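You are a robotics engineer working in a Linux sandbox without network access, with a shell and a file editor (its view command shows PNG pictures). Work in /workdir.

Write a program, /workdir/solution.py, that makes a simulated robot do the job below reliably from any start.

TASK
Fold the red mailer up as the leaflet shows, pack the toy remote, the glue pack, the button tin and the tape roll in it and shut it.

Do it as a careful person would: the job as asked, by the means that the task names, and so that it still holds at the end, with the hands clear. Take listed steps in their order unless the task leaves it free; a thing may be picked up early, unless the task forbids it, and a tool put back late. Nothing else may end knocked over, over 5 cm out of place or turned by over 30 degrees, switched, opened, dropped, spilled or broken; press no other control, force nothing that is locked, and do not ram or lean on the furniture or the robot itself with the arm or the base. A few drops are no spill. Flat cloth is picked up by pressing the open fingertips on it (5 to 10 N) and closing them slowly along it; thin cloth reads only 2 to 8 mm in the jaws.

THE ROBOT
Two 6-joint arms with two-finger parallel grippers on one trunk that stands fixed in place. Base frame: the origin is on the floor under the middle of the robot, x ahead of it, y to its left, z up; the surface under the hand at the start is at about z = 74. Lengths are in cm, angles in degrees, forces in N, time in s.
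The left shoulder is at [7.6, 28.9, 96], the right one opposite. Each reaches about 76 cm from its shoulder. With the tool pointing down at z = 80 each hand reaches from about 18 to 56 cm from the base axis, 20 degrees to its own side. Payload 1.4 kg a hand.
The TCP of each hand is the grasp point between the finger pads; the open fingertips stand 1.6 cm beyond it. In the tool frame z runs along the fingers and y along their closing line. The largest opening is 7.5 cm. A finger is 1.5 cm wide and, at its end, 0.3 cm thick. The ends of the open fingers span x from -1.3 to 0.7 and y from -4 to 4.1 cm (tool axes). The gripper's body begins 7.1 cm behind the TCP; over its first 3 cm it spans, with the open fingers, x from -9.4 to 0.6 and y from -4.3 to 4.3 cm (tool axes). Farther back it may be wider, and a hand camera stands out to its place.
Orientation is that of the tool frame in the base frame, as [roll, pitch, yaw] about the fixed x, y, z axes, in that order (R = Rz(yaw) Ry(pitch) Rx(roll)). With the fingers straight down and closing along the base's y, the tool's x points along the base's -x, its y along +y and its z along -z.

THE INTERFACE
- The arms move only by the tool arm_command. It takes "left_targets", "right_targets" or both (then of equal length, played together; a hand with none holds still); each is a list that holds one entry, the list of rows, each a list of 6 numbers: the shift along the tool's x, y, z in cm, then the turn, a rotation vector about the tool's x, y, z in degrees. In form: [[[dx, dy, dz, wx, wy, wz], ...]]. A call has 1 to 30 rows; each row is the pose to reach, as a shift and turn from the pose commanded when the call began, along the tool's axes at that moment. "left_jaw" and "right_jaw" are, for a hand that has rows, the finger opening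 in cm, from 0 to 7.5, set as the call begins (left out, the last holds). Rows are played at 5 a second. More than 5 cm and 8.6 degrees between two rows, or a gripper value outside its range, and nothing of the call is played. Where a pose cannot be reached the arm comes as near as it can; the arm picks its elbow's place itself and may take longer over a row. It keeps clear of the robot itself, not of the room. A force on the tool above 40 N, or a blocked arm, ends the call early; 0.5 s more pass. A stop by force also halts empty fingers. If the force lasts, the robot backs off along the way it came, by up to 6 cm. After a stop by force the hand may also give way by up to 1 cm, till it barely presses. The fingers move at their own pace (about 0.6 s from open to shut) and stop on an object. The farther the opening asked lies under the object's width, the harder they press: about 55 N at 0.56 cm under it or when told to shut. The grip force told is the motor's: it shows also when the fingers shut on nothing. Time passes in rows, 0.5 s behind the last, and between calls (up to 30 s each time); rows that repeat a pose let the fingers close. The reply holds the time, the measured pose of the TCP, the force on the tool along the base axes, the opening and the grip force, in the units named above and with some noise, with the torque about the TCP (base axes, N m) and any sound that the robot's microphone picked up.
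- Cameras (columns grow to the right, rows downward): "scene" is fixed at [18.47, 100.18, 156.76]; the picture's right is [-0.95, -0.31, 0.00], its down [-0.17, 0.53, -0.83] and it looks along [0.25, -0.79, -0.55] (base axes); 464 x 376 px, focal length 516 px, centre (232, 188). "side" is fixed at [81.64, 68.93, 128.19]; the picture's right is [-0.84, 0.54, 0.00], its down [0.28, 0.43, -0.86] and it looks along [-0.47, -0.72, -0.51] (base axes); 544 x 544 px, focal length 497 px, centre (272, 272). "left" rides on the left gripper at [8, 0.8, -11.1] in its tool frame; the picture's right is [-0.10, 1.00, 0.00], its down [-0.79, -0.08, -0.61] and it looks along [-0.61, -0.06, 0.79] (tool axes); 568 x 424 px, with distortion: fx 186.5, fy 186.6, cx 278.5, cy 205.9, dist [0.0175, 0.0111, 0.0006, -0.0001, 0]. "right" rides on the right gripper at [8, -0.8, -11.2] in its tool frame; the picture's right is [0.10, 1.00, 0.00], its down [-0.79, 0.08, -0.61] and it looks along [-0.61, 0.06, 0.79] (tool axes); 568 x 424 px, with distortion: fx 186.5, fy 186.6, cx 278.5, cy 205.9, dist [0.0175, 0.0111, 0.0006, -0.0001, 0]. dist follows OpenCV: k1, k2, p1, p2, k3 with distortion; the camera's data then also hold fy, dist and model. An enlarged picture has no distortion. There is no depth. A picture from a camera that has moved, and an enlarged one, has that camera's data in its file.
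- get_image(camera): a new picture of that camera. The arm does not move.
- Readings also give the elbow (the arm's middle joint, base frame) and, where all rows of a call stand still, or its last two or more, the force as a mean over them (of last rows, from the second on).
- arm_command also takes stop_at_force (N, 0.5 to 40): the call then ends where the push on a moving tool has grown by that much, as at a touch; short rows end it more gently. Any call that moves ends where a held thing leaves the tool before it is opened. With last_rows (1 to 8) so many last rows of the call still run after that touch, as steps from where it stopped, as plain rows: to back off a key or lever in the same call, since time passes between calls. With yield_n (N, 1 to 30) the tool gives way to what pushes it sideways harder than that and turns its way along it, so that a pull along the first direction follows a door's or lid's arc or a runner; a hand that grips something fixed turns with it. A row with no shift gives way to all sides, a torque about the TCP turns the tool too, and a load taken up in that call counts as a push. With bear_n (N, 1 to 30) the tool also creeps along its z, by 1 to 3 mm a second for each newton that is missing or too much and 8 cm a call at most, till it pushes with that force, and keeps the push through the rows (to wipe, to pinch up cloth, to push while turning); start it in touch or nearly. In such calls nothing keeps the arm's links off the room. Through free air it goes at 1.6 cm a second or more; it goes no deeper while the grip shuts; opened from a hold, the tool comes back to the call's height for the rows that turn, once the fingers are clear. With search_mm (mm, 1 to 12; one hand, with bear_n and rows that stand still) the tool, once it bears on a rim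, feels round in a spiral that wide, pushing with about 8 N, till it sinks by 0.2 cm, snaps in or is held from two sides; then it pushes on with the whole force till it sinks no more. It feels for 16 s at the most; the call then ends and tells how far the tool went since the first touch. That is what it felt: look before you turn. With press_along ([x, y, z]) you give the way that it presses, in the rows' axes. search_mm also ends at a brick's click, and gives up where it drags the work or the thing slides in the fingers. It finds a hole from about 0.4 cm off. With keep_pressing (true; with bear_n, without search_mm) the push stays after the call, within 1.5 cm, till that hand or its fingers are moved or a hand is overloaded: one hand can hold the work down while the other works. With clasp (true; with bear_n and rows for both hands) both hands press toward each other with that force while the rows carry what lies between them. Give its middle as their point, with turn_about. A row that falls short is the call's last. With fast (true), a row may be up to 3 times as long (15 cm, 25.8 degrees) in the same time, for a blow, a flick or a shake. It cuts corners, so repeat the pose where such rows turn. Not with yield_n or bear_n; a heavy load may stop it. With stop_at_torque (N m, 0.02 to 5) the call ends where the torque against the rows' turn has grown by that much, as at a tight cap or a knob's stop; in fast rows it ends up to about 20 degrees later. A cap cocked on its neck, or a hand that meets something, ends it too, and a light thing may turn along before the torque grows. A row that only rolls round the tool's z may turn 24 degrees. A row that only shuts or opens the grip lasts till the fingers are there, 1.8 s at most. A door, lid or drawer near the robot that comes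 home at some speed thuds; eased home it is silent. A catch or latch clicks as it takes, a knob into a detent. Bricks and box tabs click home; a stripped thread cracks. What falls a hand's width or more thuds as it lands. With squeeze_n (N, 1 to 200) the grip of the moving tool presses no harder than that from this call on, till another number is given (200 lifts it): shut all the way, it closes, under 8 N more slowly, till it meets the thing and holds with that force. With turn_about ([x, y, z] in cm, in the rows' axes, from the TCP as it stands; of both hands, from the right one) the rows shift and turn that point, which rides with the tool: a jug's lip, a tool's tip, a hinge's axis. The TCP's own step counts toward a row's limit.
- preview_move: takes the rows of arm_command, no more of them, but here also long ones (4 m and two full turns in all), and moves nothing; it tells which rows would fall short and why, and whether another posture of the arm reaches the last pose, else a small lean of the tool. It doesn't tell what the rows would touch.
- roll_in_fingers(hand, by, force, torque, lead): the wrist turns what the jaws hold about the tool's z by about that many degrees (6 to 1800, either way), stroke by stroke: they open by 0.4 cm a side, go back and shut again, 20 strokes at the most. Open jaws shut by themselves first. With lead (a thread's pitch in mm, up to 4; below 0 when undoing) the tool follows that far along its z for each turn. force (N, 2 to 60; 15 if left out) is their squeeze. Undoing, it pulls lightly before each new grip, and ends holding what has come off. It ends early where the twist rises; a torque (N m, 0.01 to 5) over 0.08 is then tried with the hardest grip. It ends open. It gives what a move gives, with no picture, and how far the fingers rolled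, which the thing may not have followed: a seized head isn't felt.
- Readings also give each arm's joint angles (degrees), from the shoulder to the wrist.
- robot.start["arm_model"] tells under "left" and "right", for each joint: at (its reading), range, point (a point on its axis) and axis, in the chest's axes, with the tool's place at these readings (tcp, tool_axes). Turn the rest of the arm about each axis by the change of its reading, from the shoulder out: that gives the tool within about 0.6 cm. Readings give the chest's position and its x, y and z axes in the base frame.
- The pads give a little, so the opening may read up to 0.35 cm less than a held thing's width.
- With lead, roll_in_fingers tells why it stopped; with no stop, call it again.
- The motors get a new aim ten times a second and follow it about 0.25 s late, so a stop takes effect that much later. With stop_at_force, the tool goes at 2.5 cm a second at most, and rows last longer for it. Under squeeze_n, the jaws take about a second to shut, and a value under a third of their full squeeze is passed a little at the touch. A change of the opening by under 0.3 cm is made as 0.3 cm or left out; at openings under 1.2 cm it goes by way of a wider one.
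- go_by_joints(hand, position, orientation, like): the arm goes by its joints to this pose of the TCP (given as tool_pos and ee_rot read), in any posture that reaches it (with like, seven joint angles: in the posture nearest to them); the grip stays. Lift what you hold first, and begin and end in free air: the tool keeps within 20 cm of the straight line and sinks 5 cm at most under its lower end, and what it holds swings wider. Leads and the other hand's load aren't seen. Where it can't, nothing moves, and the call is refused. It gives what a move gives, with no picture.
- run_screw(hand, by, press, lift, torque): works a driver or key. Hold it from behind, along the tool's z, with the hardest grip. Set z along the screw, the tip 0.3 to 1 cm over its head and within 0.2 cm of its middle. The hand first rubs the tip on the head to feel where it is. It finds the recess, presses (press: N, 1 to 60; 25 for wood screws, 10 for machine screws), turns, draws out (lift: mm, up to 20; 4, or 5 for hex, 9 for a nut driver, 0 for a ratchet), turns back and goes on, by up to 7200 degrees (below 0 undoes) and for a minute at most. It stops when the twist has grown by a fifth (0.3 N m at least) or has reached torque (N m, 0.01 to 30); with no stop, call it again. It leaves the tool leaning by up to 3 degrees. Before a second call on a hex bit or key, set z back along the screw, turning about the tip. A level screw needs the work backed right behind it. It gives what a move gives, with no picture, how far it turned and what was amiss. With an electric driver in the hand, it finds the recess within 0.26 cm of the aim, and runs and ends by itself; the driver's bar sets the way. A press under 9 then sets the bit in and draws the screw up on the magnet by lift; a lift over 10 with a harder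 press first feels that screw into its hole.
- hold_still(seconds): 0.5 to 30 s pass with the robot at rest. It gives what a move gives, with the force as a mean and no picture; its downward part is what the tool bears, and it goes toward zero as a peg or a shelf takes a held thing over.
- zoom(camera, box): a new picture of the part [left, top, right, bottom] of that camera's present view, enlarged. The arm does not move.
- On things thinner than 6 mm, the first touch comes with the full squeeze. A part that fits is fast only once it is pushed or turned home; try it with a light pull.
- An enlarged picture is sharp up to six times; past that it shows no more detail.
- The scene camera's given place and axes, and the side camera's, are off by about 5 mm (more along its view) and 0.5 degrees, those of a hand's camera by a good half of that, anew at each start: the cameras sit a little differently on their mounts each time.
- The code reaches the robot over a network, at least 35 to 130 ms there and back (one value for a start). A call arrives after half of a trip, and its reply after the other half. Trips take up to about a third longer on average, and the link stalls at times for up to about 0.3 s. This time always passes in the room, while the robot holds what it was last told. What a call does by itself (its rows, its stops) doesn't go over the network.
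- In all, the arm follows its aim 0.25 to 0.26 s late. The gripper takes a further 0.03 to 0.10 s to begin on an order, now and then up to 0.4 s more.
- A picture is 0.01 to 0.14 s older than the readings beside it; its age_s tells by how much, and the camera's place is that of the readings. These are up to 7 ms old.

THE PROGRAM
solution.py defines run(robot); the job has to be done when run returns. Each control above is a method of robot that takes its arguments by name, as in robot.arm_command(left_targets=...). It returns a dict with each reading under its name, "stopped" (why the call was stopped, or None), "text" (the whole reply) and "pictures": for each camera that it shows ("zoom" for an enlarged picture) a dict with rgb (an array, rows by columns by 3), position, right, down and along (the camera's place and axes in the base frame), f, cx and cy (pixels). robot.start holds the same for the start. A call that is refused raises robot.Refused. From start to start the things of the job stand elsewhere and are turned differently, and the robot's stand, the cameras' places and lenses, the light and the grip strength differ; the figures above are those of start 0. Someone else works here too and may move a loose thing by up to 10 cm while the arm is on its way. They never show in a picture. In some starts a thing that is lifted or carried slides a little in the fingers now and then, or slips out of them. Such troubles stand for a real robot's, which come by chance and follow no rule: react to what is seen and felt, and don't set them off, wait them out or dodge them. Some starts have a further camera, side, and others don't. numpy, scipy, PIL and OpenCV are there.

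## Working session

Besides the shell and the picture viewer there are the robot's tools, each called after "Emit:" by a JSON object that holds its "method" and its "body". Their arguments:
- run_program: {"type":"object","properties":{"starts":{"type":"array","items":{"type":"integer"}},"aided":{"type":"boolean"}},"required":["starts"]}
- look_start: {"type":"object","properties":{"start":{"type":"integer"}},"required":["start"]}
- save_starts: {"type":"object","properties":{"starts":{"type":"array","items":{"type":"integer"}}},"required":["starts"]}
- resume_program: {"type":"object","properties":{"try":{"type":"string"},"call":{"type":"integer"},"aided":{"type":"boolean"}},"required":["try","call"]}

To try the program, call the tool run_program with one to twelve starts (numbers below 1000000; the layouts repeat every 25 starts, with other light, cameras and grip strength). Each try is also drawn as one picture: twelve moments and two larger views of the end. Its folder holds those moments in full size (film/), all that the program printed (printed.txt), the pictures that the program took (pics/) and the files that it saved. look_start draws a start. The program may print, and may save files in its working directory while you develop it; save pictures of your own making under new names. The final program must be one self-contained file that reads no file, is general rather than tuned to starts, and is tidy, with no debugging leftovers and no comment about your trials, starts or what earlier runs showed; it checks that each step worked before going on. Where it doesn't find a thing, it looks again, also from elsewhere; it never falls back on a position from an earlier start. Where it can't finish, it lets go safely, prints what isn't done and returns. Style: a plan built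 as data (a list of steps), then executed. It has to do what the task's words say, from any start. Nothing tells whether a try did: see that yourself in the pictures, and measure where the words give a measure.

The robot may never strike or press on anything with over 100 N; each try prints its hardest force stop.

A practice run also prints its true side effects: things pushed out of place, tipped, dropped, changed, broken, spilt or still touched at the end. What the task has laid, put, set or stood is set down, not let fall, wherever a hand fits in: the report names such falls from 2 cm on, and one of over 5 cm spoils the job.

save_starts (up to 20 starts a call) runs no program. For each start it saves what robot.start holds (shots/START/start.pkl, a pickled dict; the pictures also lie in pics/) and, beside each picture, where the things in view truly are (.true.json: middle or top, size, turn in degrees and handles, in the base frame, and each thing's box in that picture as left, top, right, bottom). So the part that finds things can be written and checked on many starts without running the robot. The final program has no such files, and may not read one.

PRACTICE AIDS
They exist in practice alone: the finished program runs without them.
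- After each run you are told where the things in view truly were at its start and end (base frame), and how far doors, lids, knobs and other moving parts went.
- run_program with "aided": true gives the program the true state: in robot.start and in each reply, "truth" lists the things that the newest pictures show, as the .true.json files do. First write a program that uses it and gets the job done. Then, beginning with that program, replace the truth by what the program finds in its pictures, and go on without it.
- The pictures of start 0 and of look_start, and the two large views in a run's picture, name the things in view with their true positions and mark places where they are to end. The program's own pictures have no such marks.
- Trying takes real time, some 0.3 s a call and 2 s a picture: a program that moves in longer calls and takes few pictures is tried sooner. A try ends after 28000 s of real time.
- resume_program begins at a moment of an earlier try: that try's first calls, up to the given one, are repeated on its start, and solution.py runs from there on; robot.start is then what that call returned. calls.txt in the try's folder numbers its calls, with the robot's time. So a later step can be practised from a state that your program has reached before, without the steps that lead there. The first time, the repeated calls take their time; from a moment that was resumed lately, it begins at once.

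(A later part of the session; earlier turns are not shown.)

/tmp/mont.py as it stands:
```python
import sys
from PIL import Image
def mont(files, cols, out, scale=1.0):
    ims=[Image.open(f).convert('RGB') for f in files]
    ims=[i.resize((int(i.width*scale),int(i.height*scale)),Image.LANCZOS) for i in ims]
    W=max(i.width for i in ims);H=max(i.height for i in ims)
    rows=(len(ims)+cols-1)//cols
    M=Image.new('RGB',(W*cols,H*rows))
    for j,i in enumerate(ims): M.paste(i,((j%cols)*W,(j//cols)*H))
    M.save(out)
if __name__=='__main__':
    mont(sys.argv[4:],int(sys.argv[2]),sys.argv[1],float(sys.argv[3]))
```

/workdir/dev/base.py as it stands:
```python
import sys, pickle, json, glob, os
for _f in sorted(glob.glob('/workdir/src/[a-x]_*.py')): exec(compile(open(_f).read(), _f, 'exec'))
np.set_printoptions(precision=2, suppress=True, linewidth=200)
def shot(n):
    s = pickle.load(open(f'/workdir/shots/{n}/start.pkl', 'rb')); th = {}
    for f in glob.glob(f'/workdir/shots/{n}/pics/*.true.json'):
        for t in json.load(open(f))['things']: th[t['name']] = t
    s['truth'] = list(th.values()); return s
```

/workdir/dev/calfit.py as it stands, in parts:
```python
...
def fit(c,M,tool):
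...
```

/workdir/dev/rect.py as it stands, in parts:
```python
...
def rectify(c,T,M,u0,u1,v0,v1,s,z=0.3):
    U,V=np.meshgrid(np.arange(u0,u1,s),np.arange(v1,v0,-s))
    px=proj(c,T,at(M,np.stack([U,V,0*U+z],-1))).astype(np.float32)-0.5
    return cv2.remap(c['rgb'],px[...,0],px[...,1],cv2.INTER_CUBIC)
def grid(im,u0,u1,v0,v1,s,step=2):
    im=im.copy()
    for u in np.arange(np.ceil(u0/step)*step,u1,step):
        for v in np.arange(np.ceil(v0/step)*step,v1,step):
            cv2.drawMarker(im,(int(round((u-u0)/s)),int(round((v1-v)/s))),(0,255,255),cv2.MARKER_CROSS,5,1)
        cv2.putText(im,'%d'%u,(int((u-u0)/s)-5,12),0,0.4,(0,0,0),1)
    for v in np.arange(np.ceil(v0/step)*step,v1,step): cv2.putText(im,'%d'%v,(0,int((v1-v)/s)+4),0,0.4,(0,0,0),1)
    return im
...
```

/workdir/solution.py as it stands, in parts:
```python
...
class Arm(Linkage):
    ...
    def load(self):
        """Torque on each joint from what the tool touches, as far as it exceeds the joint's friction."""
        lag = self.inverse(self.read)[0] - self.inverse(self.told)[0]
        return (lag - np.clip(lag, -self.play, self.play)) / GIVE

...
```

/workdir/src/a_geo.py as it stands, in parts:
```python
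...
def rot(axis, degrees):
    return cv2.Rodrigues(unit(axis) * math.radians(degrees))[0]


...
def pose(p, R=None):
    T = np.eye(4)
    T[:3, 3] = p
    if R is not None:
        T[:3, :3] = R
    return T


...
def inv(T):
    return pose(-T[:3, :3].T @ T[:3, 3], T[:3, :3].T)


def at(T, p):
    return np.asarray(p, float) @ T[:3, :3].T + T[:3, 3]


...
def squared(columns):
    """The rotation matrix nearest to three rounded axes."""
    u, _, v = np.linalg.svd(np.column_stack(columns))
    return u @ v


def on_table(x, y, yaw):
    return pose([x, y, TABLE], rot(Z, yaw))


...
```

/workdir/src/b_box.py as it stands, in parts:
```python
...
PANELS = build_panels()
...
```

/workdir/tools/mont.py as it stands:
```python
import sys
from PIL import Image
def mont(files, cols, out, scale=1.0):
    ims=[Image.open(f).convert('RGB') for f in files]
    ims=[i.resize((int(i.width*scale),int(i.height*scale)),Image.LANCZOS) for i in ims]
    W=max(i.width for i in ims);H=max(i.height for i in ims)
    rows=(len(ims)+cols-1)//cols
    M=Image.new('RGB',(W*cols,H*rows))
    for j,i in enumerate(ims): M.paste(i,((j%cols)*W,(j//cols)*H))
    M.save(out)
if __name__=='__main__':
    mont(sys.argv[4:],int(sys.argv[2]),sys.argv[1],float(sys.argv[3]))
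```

Emit:
{"method": "resume_program", "body": {"try": "062_start9", "call": 310, "aided": true}}

```text
start 9: the program ran to its end; ended at 607 s after 33 calls; force stops 0; side effects: none; picture: runs/069_start9/film.png
truly, at the start (base frame, cm): red mailer middle [42.2, 4.6, 74.1], turned -92.0 degrees; toy remote middle [46.3, 36.3, 75.7], turned -5.0 degrees; red mailer inside top [42.6, 4.6, 74.3], turned -92.0 degrees; glue pack middle [49.2, -38.2, 75.8], turned -130.0 degrees; button tin middle [39.8, -32.4, 75.8], turned -122.0 degrees; tape roll middle [33.4, 37.8, 75.7], turned 83.0 degrees; red mailer right front ear middle [33.6, -8.0, 74.1], turned to -0.0 degrees (shut 90.0, open 0.0); red mailer right wall top middle [41.7, -12.4, 74.1], turned to 0.0 degrees (shut 90.0, open 0.0); red mailer right outer wall middle [41.8, -9.2, 74.1], turned to -0.0 degrees (shut 90.0, open 0.0); red mailer right inner wall middle [41.5, -15.6, 74.1], turned to 0.0 degrees (shut 90.0, open 0.0); red mailer left front ear middle [34.5, 17.7, 74.1], turned to -0.0 degrees (shut 90.0, open 0.0); red mailer front wall middle [34.0, 4.9, 74.1], turned to -0.0 degrees (shut 90.0, open 0.0); red mailer right back ear middle [50.0, -8.6, 74.1], turned to 0.0 degrees (shut 90.0, open 0.0); red mailer left outer wall middle [42.7, 18.3, 74.1], turned to -0.0 degrees (shut 90.0, open 0.0); red mailer left wall top middle [42.8, 21.6, 74.1], turned to 0.0 degrees (shut 90.0, open 0.0); red mailer left inner wall middle [42.9, 24.7, 74.1], turned to 0.0 degrees (shut 90.0, open 0.0)
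truly, at the end (base frame, cm): red mailer middle [40.6, 2.6, 74.1], turned -80.0 degrees; toy remote middle [42.4, 2.8, 75.2], turned -79.0 degrees; red mailer inside top [40.9, 2.7, 74.3], turned -80.0 degrees; glue pack middle [37.6, 1.7, 75.3], turned -80.0 degrees; button tin middle [38.8, -4.2, 75.3], turned -110.0 degrees; tape roll middle [36.9, 8.1, 75.2], turned 77.0 degrees; red mailer left wall top middle [38.8, 13.0, 80.0], turned to 81.8 degrees (shut 90.0, open 0.0); red mailer right wall top middle [42.3, -7.8, 80.0], turned to 80.7 degrees (shut 90.0, open 0.0); red mailer left outer wall middle [38.7, 13.3, 77.1], turned to 89.6 degrees (shut 90.0, open 0.0); red mailer right outer wall middle [42.4, -8.1, 77.1], turned to 89.6 degrees (shut 90.0, open 0.0); red mailer left inner wall middle [38.8, 12.6, 77.2], turned to 97.4 degrees (shut 90.0, open 0.0); red mailer right inner wall middle [42.3, -7.4, 77.2], turned to 98.5 degrees (shut 90.0, open 0.0); goods board middle [44.1, -35.0, 74.4], turned -122.0 degrees; red mailer left lid wing middle [39.0, 11.8, 77.6], turned to 101.4 degrees (shut 90.0, open 0.0); red mailer right lid wing middle [42.2, -6.6, 77.6], turned to 100.0 degrees (shut 90.0, open 0.0); goods board middle [42.3, 36.8, 74.4], turned -97.0 degrees
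truly, parts that move: red mailer right front ear turns from 90 (shut) to 0 (open) degrees: -0 at the start, -0 to -0 on the way, -0 at the end; red mailer right wall top turns from 90 (shut) to 0 (open) degrees: 0 at the start, 0 to 80.7 on the way, 80.7 at the end; red mailer right outer wall turns from 90 (shut) to 0 (open) degrees: -0 at the start, -0 to 89.6 on the way, 89.6 at the end; red mailer right inner wall turns from 90 (shut) to 0 (open) degrees: 0 at the start, 0 to 98.5 on the way, 98.5 at the end; red mailer left front ear turns from 90 (shut) to 0 (open) degrees: -0 at the start, -0 to 89.5 on the way, 89.5 at the end; red mailer front wall turns from 90 (shut) to 0 (open) degrees: -0 at the start, -0 to 89.7 on the way, 89.1 at the end; red mailer right back ear turns from 90 (shut) to 0 (open) degrees: 0 at the start, 0 to 89.5 on the way, 89.5 at the end; red mailer left outer wall turns from 90 (shut) to 0 (open) degrees: -0 at the start, -0 to 89.6 on the way, 89.6 at the end
 4.07 lid 28
   w 4.07 lid 28
   w 4.07 lid 28
   w 4.07 lid 28
   w 4.07 lid 28
   w 4.07 lid 28
  [323 crept] front=90 back=91 lid=26 tuck=116 LT=82 LW=102 RO=90 RT=81 RI=98 RW=100 (39.5, 2.8, 74.1, -81.0, 0)
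   r tip [ 1.07  0.03 12.4 ] goal [ 0.95  0.23 12.01] P [-0.8  0.9 -3.7] w 4.07 lag [-0.2  1.9 -0.2 -0.  -0.2 -0.5] F [ 1.6 -4.7  3.5]
  [326 free] front=90 back=91 lid=9 tuck=68 LW=102 RBE=90 RO=90 RT=81 RI=98 RW=100 (38.8, 2.3, 74.1, -82.0, 0)
   r tip [ 3.77 -0.09 18.48] goal [ 3.8 -0.1 18.4] P [-0.3  0.4 -0.6] w 5.98 lag [-0.4 -1.7 -0.6  0.1 -0.7 -0.4] F [-0.  -0.1 -3.2]
  [330 caged] front=90 back=91 lid=33 tuck=107 LO=90 LT=82 LI=98 LW=102 RT=81 RW=100 (39.1, 2.3, 74.1, -82.0, 0)
   r tip [ 1.04 -1.24 11.4 ] goal [ 0.95 -0.64 11.45] P [-0.5  1.7 -3.6] w 5.29 lag [ 0.1  1.7  1.5 -1.5  0.4  0.3] F [0.9 0.2 6.6]
   r tip [ 1.06 -0.83 11.43] goal [ 0.95 -0.65 11.13] P [-1.   1.4 -3.9] w 4.0 lag [-0.2  1.8 -0.1  0.1 -0.3  0.1] F [ 2.4 -3.8  3.5]
   lid 37.06300890418348
  [333 carried] front=90 lid=77 tuck=115 LFE=90 LO=90 LT=82 LI=98 LW=102 RT=81 RW=100 (39.9, 2.5, 74.1, -81.0, 0)
   r tip [ 0.98 -3.12  6.75] goal [ 1.06 -2.83  7.01] P [ 0.5  0.1 -1.7] w 2.23 lag [ 0.3  1.5  0.6  1.2  0.8 -0. ] F [-0.1 -0.3  4.3]
   l tip [-5.99 -1.45  8.95] goal [-6.   -1.46  9.01] P [-0.7 -0.2  1. ] w 0.0 lag [ 0.3  1.2  0.4 -0.5  0.6  0.7] F [-0.7  1.7  2.2]
   lid 79.41593734358726
  [335 off] front=89 back=91 lid=86 tuck=93 LFE=90 LO=90 LT=82 LI=98 LW=101 RT=81 (40.6, 2.6, 74.1, -80.0, 0)
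   r tip [ 3.42 -6.71 10.54] goal [ 3.5  -6.81 10.66] P [ 0.2 -0.9  1.2] w 2.74 lag [ 0.4 -1.5  1.1  0.6  0.5  0.4] F [-2.9  4.3 -3. ]
   l tip [-6.76 -2.21  6.32] goal [-6.   -2.02  7.13] P [ 0.7 -0.3 -2.4] w 0.0 lag [ 0.6  1.5  0.8 -0.2  1.6  0.4] F [-1.5  0.8  5.1]
  [337 shut] front=89 back=91 lid=91 tuck=88 LFE=90 LO=90 LT=82 LI=98 LW=101 RT=81 (40.6, 2.6, 74.1, -80.0, 0)
   r tip [ 7.84 -7.98 14.35] goal [ 8. -8. 14.] P [-1.   1.5 -2. ] w 2.74 lag [-0.6 -0.5 -0.9  0.7 -0.9 -1. ] F [-1.  -0.4 -3. ]
   l tip [-6.68 -2.09  5.53] goal [-6.   -2.1   6.35] P [-0.3 -0.4 -9.1] w 0.0 lag [ 0.4  3.1  1.8  3.1  6.8 -1.3] F [-1.6  0.6 11.1]
  [340 free] LFE=90 LO=90 LT=82 LI=97 LW=101 RO=90 RT=81 RI=98 RW=100 (40.6, 2.6, 74.1, -80.0, 0)
   r tip [24.13 -2.01 14.05] goal [24. -2. 14.] P [-0.4  0.3 -1.2] w 2.74 lag [-0.1  0.9 -0.8  0.3 -0.7  0.8] F [-1.5 -5.2 -1.2]
== mark shut call 341
  [343 end] LFE=90 LO=90 LT=82 LI=97 LW=101 RO=90 RT=81 RI=98 RW=100 (40.6, 2.6, 74.1, -80.0, 0)
```

```bash
cd /workdir; head -12 runs/069_start9/printed.txt | cut -c1-150; python3 tools/mont.py /tmp/a.png 3 0.8 runs/069_start9/s323*.png runs/069_start9/s330*.png runs/069_start9/s333*.png runs/069_start9/s335*.png runs/069_start9/s337*.png runs/069_start9/s343*.png
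```

```text
  [314 caged] front=90 back=91 lid=22 tuck=110 LT=82 LW=102 RO=90 RT=81 RI=98 RW=100 (39.5, 2.7, 74.1, -81.0, 0)
   r tip [ 0.93 -0.3  12.38] goal [ 0.95  0.29 12.32] P [-0.2  1.1 -2.6] w 5.33 lag [ 0.2  1.8  1.3 -1.4 -0.  -0. ] F [1.2 0.1 5.2]
   w 4.07 lid 28
   w 4.07 lid 28
   w 4.07 lid 28
   w 4.07 lid 28
   w 4.07 lid 28
   w 4.07 lid 28
   w 4.07 lid 28
  [323 crept] front=90 back=91 lid=26 tuck=116 LT=82 LW=102 RO=90 RT=81 RI=98 RW=100 (39.5, 2.8, 74.1, -81.0, 0)
   r tip [ 1.07  0.03 12.4 ] goal [ 0.95  0.23 12.01] P [-0.8  0.9 -3.7] w 4.07 lag [-0.2  1.9 -0.2 -0.  -0.2 -0.5] F [ 1.6 -4.7  3.5]
  [326 free] front=90 back=91 lid=9 tuck=68 LW=102 RBE=90 RO=90 RT=81 RI=98 RW=100 (38.8, 2.3, 74.1, -82.0, 0)
```

View /tmp/a.png

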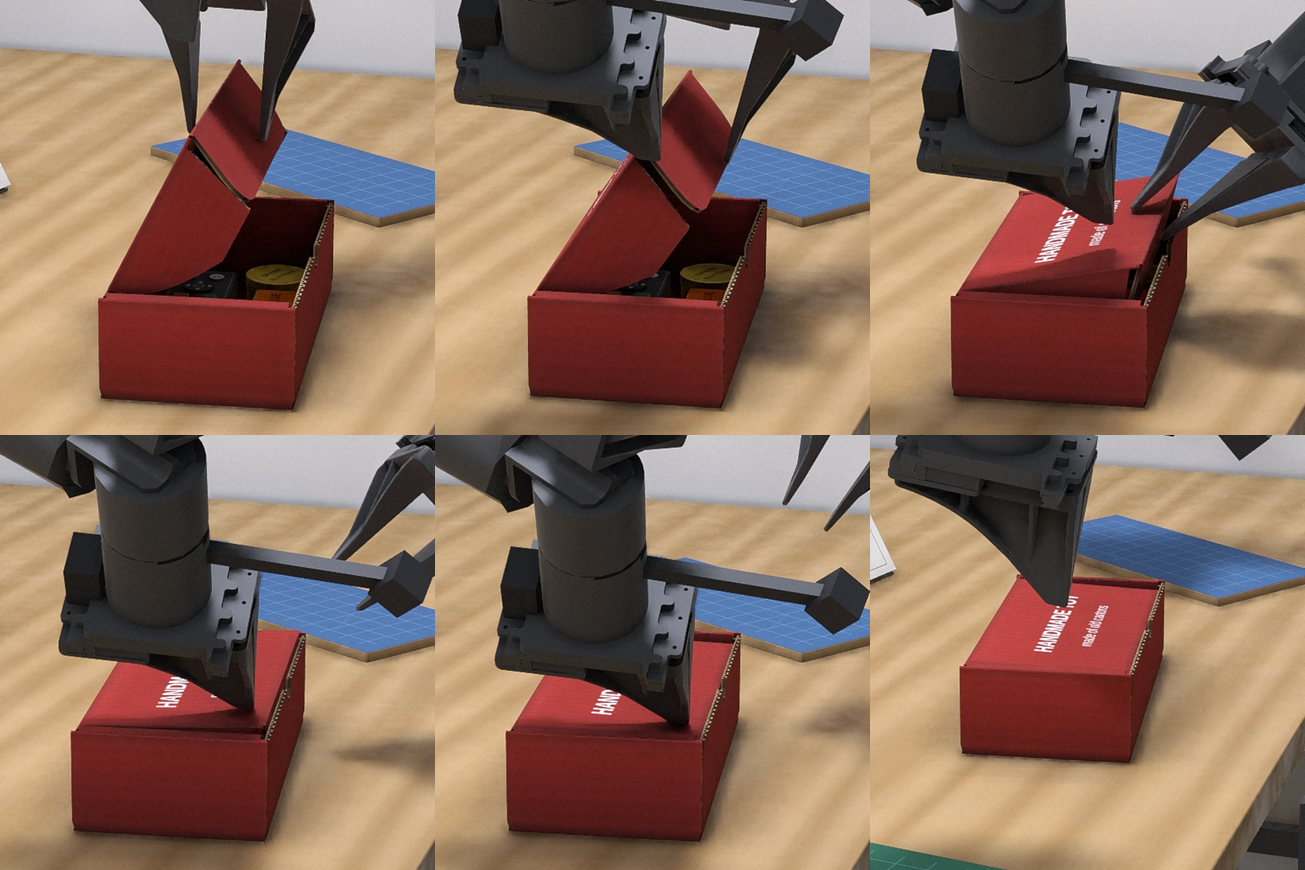

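```bash
cd /workdir; python3 tools/mont.py /tmp/a.png 5 0.55 $(for i in $(seq 0 24); do echo shots/$i/pics/000_right.png; done); ls dev/old; ls runs/006_start9 | head -20
```

```text
core.py
dbg.py
dry.py
e1.py
e2.py
exp.py
exp018.py
kp.py
mk.sh
ops_046.py
cal.pkl
calfit.pkl
calls.txt
film
film.png
pics
printed.txt
solution.py
x_left.pkl
x_right.pkl
```

View /tmp/a.png

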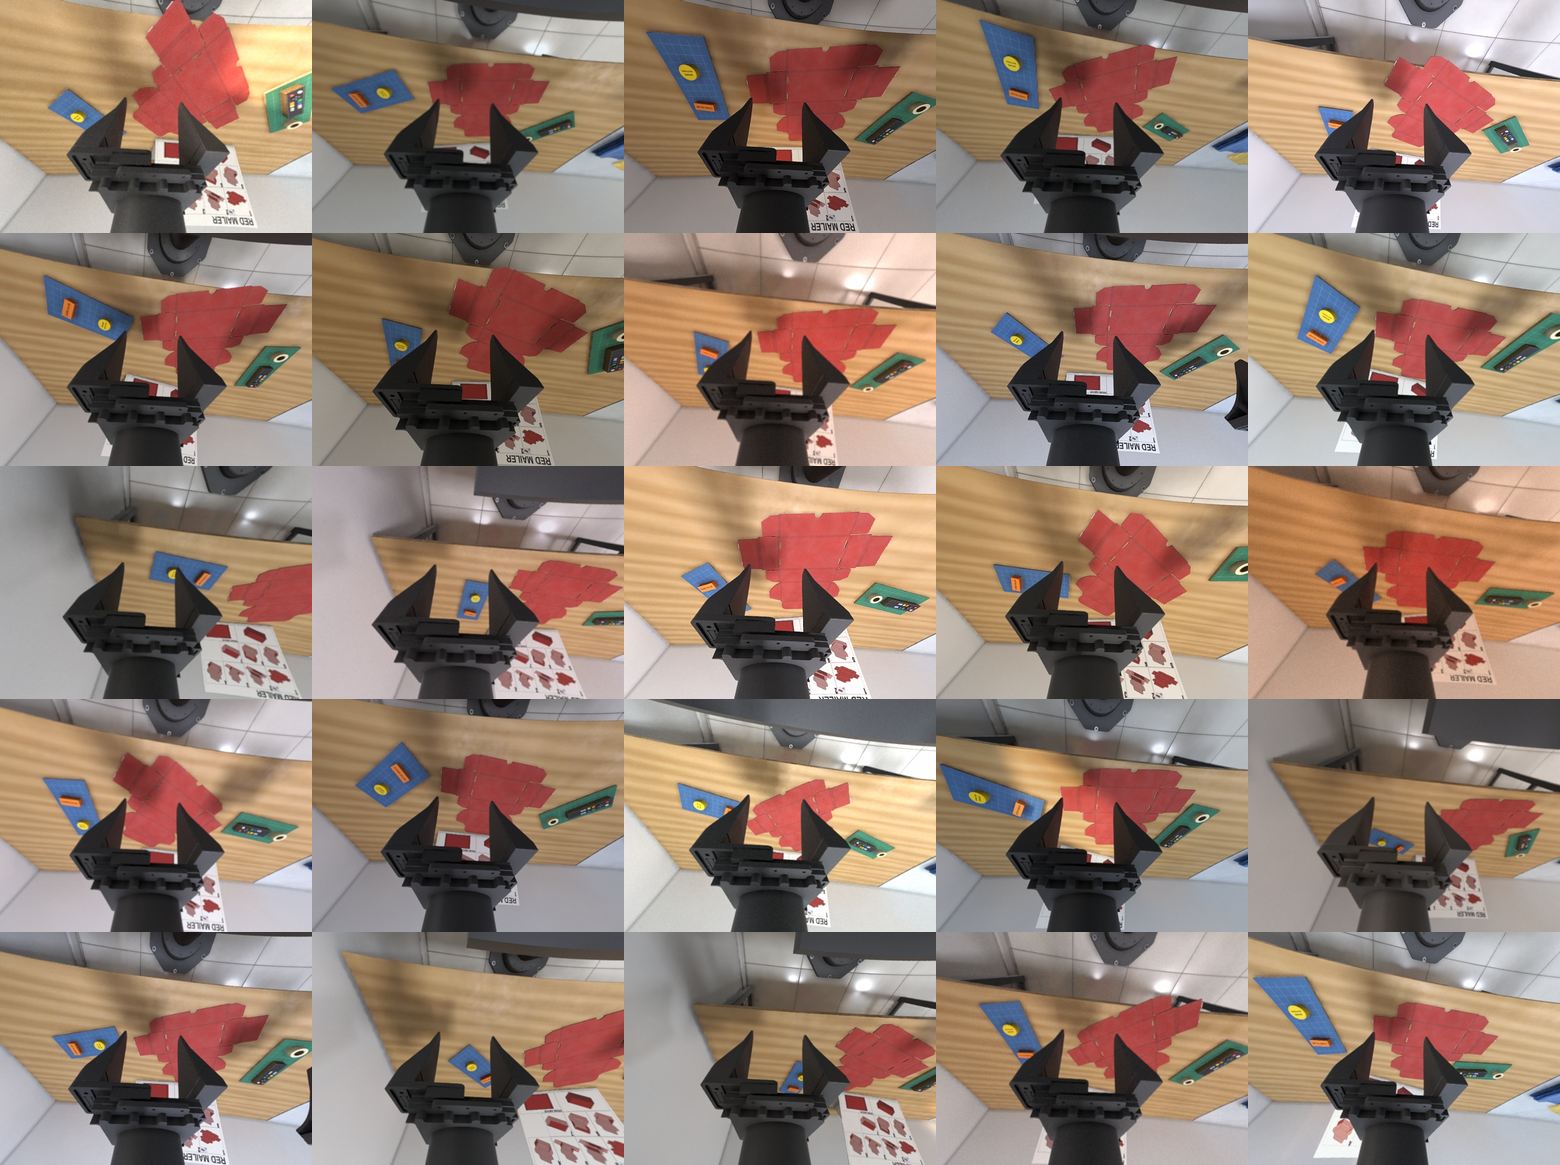

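```bash
cd /workdir; python3 - <<'EOF'
exec(open('dev/base.py').read())
import json
s=shot(9)
print({k:(v if k!='rgb' else v.shape) for k,v in s['pictures']['right'].items()})
print({k:(v if k!='rgb' else v.shape) for k,v in s['pictures']['scene'].items()})
print([t for t in s['truth'] if 'mailer ' not in t['name']])
def campose(c): return pose(c['position'], squared([c['right'], c['down'], c['along']]))
def proj(c,P):
    q=at(inv(campose(c)),P); x=q[...,0]/q[...,2]; y=q[...,1]/q[...,2]
    if 'dist' in c:
        k1,k2,p1,p2,k3=c['dist']; r=x*x+y*y; g=1+k1*r+k2*r*r+k3*r**3
        x,y=x*g+2*p1*x*y+p2*(r+2*x*x),y*g+p1*(r+2*y*y)+2*p2*x*y
    return np.stack([c['cx']+c['f']*x,c['cy']+c.get('fy',c['f'])*y],-1)
for cam in ('scene','right'):
  for n in range(25):
    s=shot(n); c=s['pictures'][cam]; th={t['name']:t for t in s['truth']}; m=th['red mailer']; M=on_table(*m['centre'][:2],m['yaw'])
    def col(P):
        p=proj(c,P).round().astype(int); h,w=c['rgb'].shape[:2]; ok=(p[:,0]>=0)&(p[:,0]<w)&(p[:,1]>=0)&(p[:,1]<h); v=c['rgb'][p[ok,1],p[ok,0]].astype(float); v=v[v.max(1)>60]; return np.median(v,0)
    g=np.stack(np.meshgrid(np.linspace(-8,8,15),np.linspace(-8,8,15),[0]),-1).reshape(-1,3)
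    red=col(at(M,g)); g=np.stack(np.meshgrid(np.linspace(36,60,25),np.r_[-50:-25,25:50],[74]),-1).reshape(-1,3); wood=col(g)
    lc=lambda v: np.log(np.array([v[0]/v[1],v[2]/v[1]]))
    print(cam,n,wood,red,lc(wood),lc(red)-lc(wood), c['rgb'].shape, round(c['f']), np.round(c['position']) if cam=='scene' else '', 'side' in s['pictures'])
EOF
```

```text
{'position': array([ 23.52, -11.7 , 106.25]), 'right': array([-0.11,  0.99, -0.  ]), 'down': array([0.78, 0.09, 0.61]), 'along': array([ 0.61,  0.07, -0.79]), 'f': 186.5, 'cx': 278.5, 'cy': 205.9, 'fy': 186.6, 'dist': array([ 0.02,  0.01,  0.  , -0.  ,  0.  ]), 'model': 'radial', 'age_s': 0.024, 'rgb': (424, 568, 3)}
{'position': array([ 90.94,  38.8 , 166.35]), 'right': array([-0.5 ,  0.87,  0.  ]), 'down': array([ 0.69,  0.39, -0.61]), 'along': array([-0.53, -0.3 , -0.79]), 'f': 375.2, 'cx': 232.0, 'cy': 188.0, 'age_s': 0.059, 'rgb': (376, 464, 3)}
[{'name': 'red mailer', 'centre': [42.2, 4.6, 74.1], 'size': [21.6, 10.8, 0.3], 'yaw': -92.0, 'tilt': 0, 'foot_top_z': [74.0, 74.3], 'box': [168, 162, 277, 208]}, {'name': 'toy remote', 'centre': [46.3, 36.3, 75.7], 'size': [14.0, 4.0, 1.8], 'yaw': -5.0, 'tilt': 0, 'foot_top_z': [74.8, 76.6], 'box': [355, 166, 394, 221]}, {'name': 'glue pack', 'centre': [49.2, -38.2, 75.8], 'size': [5.8, 2.6, 2.0], 'yaw': -130.0, 'tilt': 0, 'foot_top_z': [74.8, 76.8], 'box': [57, 220, 72, 237]}, {'name': 'button tin', 'centre': [39.8, -32.4, 75.8], 'size': [3.9, 3.9, 2.0], 'yaw': -122.0, 'tilt': 0, 'foot_top_z': [74.8, 76.8], 'box': [21, 181, 59, 203]}, {'name': 'tape roll', 'centre': [33.4, 37.8, 75.7], 'size': [4.1, 4.1, 1.9], 'yaw': 83.0, 'tilt': 0, 'foot_top_z': [74.8, 76.7], 'box': [382, 124, 413, 152]}]
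scene 0 [186. 154. 119.] [197.  86.  84.] [ 0.19 -0.26] [0.64 0.23] (376, 464, 3) 516 [ 18. 100. 157.] True
scene 1 [152. 119.  99.] [149.  59.  54.] [ 0.24 -0.18] [0.68 0.1 ] (376, 464, 3) 477 [ -3.  35. 169.] True
scene 2 [162. 134. 102.] [153.  63.  61.] [ 0.19 -0.27] [0.7  0.24] (376, 464, 3) 516 [-14.  97. 210.] True
scene 3 [178. 144. 112.] [173.  72.  69.] [ 0.21 -0.25] [0.66 0.21] (376, 464, 3) 343 [ 69.  76. 145.] True
scene 4 [201. 166. 133.] [201.  86.  84.] [ 0.19 -0.22] [0.66 0.2 ] (376, 464, 3) 347 [ 39.  66. 164.] True
scene 5 [173. 143. 109.] [176.  75.  75.] [ 0.19 -0.27] [0.66 0.27] (376, 464, 3) 476 [ 33.  84. 137.] True
scene 6 [111. 114.  97.] [183.  74.  67.] [-0.03 -0.16] [0.93 0.06] (376, 464, 3) 516 [-10. 105. 167.] True
scene 7 [183. 142. 103.] [173.  69.  64.] [ 0.25 -0.32] [0.67 0.25] (376, 464, 3) 391 [101. -66. 148.] True
scene 8 [143.  124.5 109.5] [161.  71.  72.] [ 0.14 -0.13] [0.68 0.14] (376, 464, 3) 371 [ 81.  39. 162.] True
scene 9 [175. 142. 116.] [180.  76.  76.] [ 0.21 -0.2 ] [0.65 0.2 ] (376, 464, 3) 375 [ 91.  39. 166.] True
scene 10 [160. 121. 105.] [173.  74.  71.] [ 0.28 -0.14] [0.57 0.1 ] (376, 464, 3) 516 [-25.  95. 220.] True
scene 11 [208. 169. 126.] [198.  84.  77.] [ 0.21 -0.29] [0.65 0.21] (376, 464, 3) 377 [ 72.  86. 141.] True
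scene 12 [202.  158.5 120. ] [211.  87.  80.] [ 0.24 -0.28] [0.64 0.19] (376, 464, 3) 516 [ 88.  86. 178.] True
scene 13 [169. 136.  93.] [160.  64.  59.] [ 0.22 -0.38] [0.7 0.3] (376, 464, 3) 355 [ 11.  67. 153.] True
scene 14 [175. 140. 108.] [173.  70.  67.] [ 0.22 -0.26] [0.68 0.22] (376, 464, 3) 364 [ 66.  71. 148.] True
scene 15 [197.5 160.  127. ] [211.  87.  86.] [ 0.21 -0.23] [0.68 0.22] (376, 464, 3) 499 [ 13.  73. 144.] True
scene 16 [141. 114.  89.] [141.  58.  60.] [ 0.21 -0.25] [0.68 0.28] (376, 464, 3) 448 [  7. -85. 140.] True
scene 17 [128. 131. 124.] [181.  79.  78.] [-0.02 -0.05] [0.85 0.04] (376, 464, 3) 382 [ 27.  63. 168.] True
scene 18 [136. 115.  90.] [153.  67.  65.] [ 0.17 -0.25] [0.66 0.21] (376, 464, 3) 516 [ 82. 152. 174.] True
scene 19 [136. 112.  80.] [121.  49.  45.] [ 0.19 -0.34] [0.71 0.25] (376, 464, 3) 379 [ 91.  70. 141.] True
scene 20 [180. 148. 128.] [194.  84.  83.] [ 0.2  -0.15] [0.64 0.13] (376, 464, 3) 366 [ 85. -56. 158.] True
scene 21 [158. 120. 106.] [166.  71.  70.] [ 0.28 -0.12] [0.57 0.11] (376, 464, 3) 391 [ 26. -52. 166.] True
scene 22 [148.  119.5  95. ] [150.  60.  56.] [ 0.21 -0.23] [0.7  0.16] (376, 464, 3) 388 [ 30.  67. 154.] True
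scene 23 [113.  98.  88.] [147.  59.  58.] [ 0.14 -0.11] [0.77 0.09] (376, 464, 3) 400 [ 34.  63. 163.] True
scene 24 [159. 133. 114.] [158.  68.  69.] [ 0.18 -0.15] [0.66 0.17] (376, 464, 3) 376 [ 37.  60. 164.] True
right 0 [167. 137. 105.] [198.  85.  80.] [ 0.2  -0.27] [0.65 0.21] (424, 568, 3) 186  True
right 1 [147. 123.  94.] [133.  55.  52.] [ 0.18 -0.27] [0.7  0.21] (424, 568, 3) 186  True
right 2 [123.  97.  81.] [140.  56.  53.] [ 0.24 -0.18] [0.68 0.13] (424, 568, 3) 186  True
right 3 [154. 128.  97.] [152.  65.  63.] [ 0.18 -0.28] [0.66 0.25] (424, 568, 3) 186  True
right 4 [226.5 186.  146. ] [220.  96.  98.] [ 0.2  -0.24] [0.63 0.26] (424, 568, 3) 186  True
right 5 [159. 125.  95.] [165.  69.  66.] [ 0.24 -0.27] [0.63 0.23] (424, 568, 3) 186  True
right 6 [132. 103.  73.] [136.  54.  49.] [ 0.25 -0.34] [0.68 0.25] (424, 568, 3) 186  True
right 7 [204. 148. 103.] [202.  76.  68.] [ 0.32 -0.36] [0.66 0.25] (424, 568, 3) 186  True
right 8 [143.  127.5 110.5] [173.  76.  78.] [ 0.11 -0.14] [0.71 0.17] (424, 568, 3) 186  True
right 9 [180.  151.5 119. ] [185.  82.  80.] [ 0.17 -0.24] [0.64 0.22] (424, 568, 3) 186  True
right 10 [156. 126. 106.] [165.  71.  68.] [ 0.21 -0.17] [0.63 0.13] (424, 568, 3) 186  True
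right 11 [186. 146. 115.] [180.  73.  71.] [ 0.24 -0.24] [0.66 0.21] (424, 568, 3) 186  True
right 12 [184. 154. 123.] [216.  92.  89.] [ 0.18 -0.22] [0.68 0.19] (424, 568, 3) 186  True
right 13 [185. 145. 110.] [191.  79.  72.] [ 0.24 -0.28] [0.64 0.18] (424, 568, 3) 186  True
right 14 [178. 114.  78.] [181.  62.  51.] [ 0.45 -0.38] [0.63 0.18] (424, 568, 3) 186  True
right 15 [167. 141. 122.] [191.5  80.   80. ] [ 0.17 -0.14] [0.7  0.14] (424, 568, 3) 186  True
right 16 [151. 121.  93.] [151.   62.   62.5] [ 0.22 -0.26] [0.67 0.27] (424, 568, 3) 186  True
right 17 [233. 194. 149.] [217.  95.  91.] [ 0.18 -0.26] [0.64 0.22] (424, 568, 3) 186  True
right 18 [139. 116. 101.] [152.  66.  66.] [ 0.18 -0.14] [0.65 0.14] (424, 568, 3) 186  True
right 19 [165. 130.  89.] [158.  64.  59.] [ 0.24 -0.38] [0.67 0.3 ] (424, 568, 3) 186  True
right 20 [156. 132. 115.] [180.  79.  81.] [ 0.17 -0.14] [0.66 0.16] (424, 568, 3) 186  True
right 21 [165. 136. 109.] [171.  72.  69.] [ 0.19 -0.22] [0.67 0.18] (424, 568, 3) 186  True
right 22 [164. 132.  95.] [165.  69.  66.] [ 0.22 -0.33] [0.65 0.28] (424, 568, 3) 186  True
right 23 [148.5 119.  102. ] [172.  70.  68.] [ 0.22 -0.15] [0.68 0.13] (424, 568, 3) 186  True
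right 24 [198. 166. 135.] [185.  81.  81.] [ 0.18 -0.21] [0.65 0.21] (424, 568, 3) 186  True
```

```bash
cd /workdir; grep -n "def run" -A32 runs/006_start9/solution.py | cut -c1-220; python3 - <<'EOF'
import pickle, numpy as np
np.set_printoptions(precision=2, suppress=True, linewidth=200)
for k in ('left','right'): print(pickle.load(open('runs/006_start9/x_%s.pkl'%k,'rb')).reshape(4,6))
d=pickle.load(open('runs/006_start9/cal.pkl','rb')); print(d.keys(), len(d['log']), d['log'][0].keys(), list(d['log'][0]['r'].keys()), repr(d['log'][0]['r']['pictures']['right' if 'right' in d['log'][0]['r']['pictures'] else 'left']['right'].tolist()))
EOF
ls runs/003_start1/pics | head -20
```

```text
83:def run(robot):
84-    A = Arms(robot); rng = np.random.default_rng(int(abs(robot.start['left_tool_pos'][0]) * 100))
85-    m = [t for t in robot.start['truth'] if t['name'] == 'red mailer'][0]
86-    log = []
87-    for side, other, sg in (('right', 'left', 1), ('left', 'right', -1)):
88-        A.go(**{other: pose([30, sg * 45, 95], DOWN)})
89-        n = 0
90-        while n < 22:
91-            p = np.array(m['centre']) + [rng.uniform(-10, 10), -sg * rng.uniform(-8, 18), rng.uniform(10, 17)]
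92-            R = rot([*rng.normal(size=2), 0], rng.uniform(0, 40)) @ rot([0, 0, 1], rng.uniform(-110, 110)) @ DOWN
93-            T = pose(p, R); q = A.q(side); ok = True
94-            camp = at(T, [8, 0, -11.1]); look = R @ [-.61, 0, .79]
95-            if look @ unit(np.array(m['centre']) + [5, 0, 0] - camp) < 0.75 or camp[0] < 22 or at(T, [-4.4, 0, -20])[0] > 52: continue
96-            for t in np.linspace(0, 1, 8):
97-                q, e = A.kin[side].ik(blend(A.cmd[side], T, t), q)
98-                if e > 0.1 or np.min(np.abs(A.kin[side].range.T - q)) < 2 and t > 0.2: ok = False; break
99-            if not ok: continue
100-            A.go(**{side: T}, hold=3)
101-            r = robot.get_image(camera=side); n += 1
102-            log.append(dict(side=side, cmd=T, r=r, ra=A.r))
103-        A.go(**{side: pose([30, -sg * 30, 95], DOWN)})
104-    pickle.dump(dict(log=log, start=robot.start), open('cal.pkl', 'wb'))
105-    print(log[0]['r'].keys())
[[-0.19 -1.12  1.56 -0.46 -0.25  1.31]
 [-0.    0.14 -0.1   0.69  2.42 -0.01]
 [ 0.11 -0.03  0.21 -0.1   0.17 -0.85]
 [ 0.78 -0.21  0.45 -0.16 -1.83 -0.09]]
[[ 0.03 -0.67  0.61  0.14  0.8  -1.54]
 [-0.    0.09 -0.06  0.74  0.84  0.01]
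 [-0.25 -0.12  0.04 -0.09 -0.28 -1.52]
 [ 0.44  0.74  0.21  0.21 -1.28 -0.21]]
dict_keys(['log', 'start']) 44 dict_keys(['side', 'cmd', 'r', 'ra']) ['stopped', 'text', 'taken', 'truth', 'pictures'] [-0.1408, 0.8645, 0.4825]
000_left.json
000_left.png
000_right.json
000_right.png
000_scene.json
000_scene.png
000_side.json
000_side.png
001_zoom.json
001_zoom.png
002_zoom.json
002_zoom.png
003_zoom.json
003_zoom.png
004_zoom.json
004_zoom.png
005_zoom.json
005_zoom.png
006_zoom.json
006_zoom.png
```

```bash
cd /workdir/dev; python3 - <<'EOF'
from rect import *
import sys
exec(open('/workdir/src/a_geo.py').read()); exec(open('/workdir/src/b_box.py').read())
from calfit import fit, samples
c=load('../runs/003_start1/pics/006_zoom'); M=pose([39.1,-5.5,74.0],rot([0,0,1],-83.7))
T=campose(c); tool=pose(at(M,(0,0,0)))
_,C,ok,r,I=fit(c,M,tool); print(ok.sum(),np.median(abs(r)))
b=(0,26,-13,28,0.04); im=rectify(c,C,M,*b)
for n,(p,pt,ax,o) in PANELS.items(): cv2.polylines(im,[np.round(np.stack([(o[:,0]-b[0])/b[4],(b[3]-o[:,1])/b[4]],1)*8).astype(np.int32)],True,(0,255,255),1,cv2.LINE_AA,3)
b2=(19,25,-6,6,0.0117); im2=grid(rectify(c,C,M,*b2),*b2,step=1)
Image.fromarray(np.hstack([im[:1025],im2[:1025]])).save('/tmp/a.png')
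EOF
```

```text
232 0.12661412678816386
```

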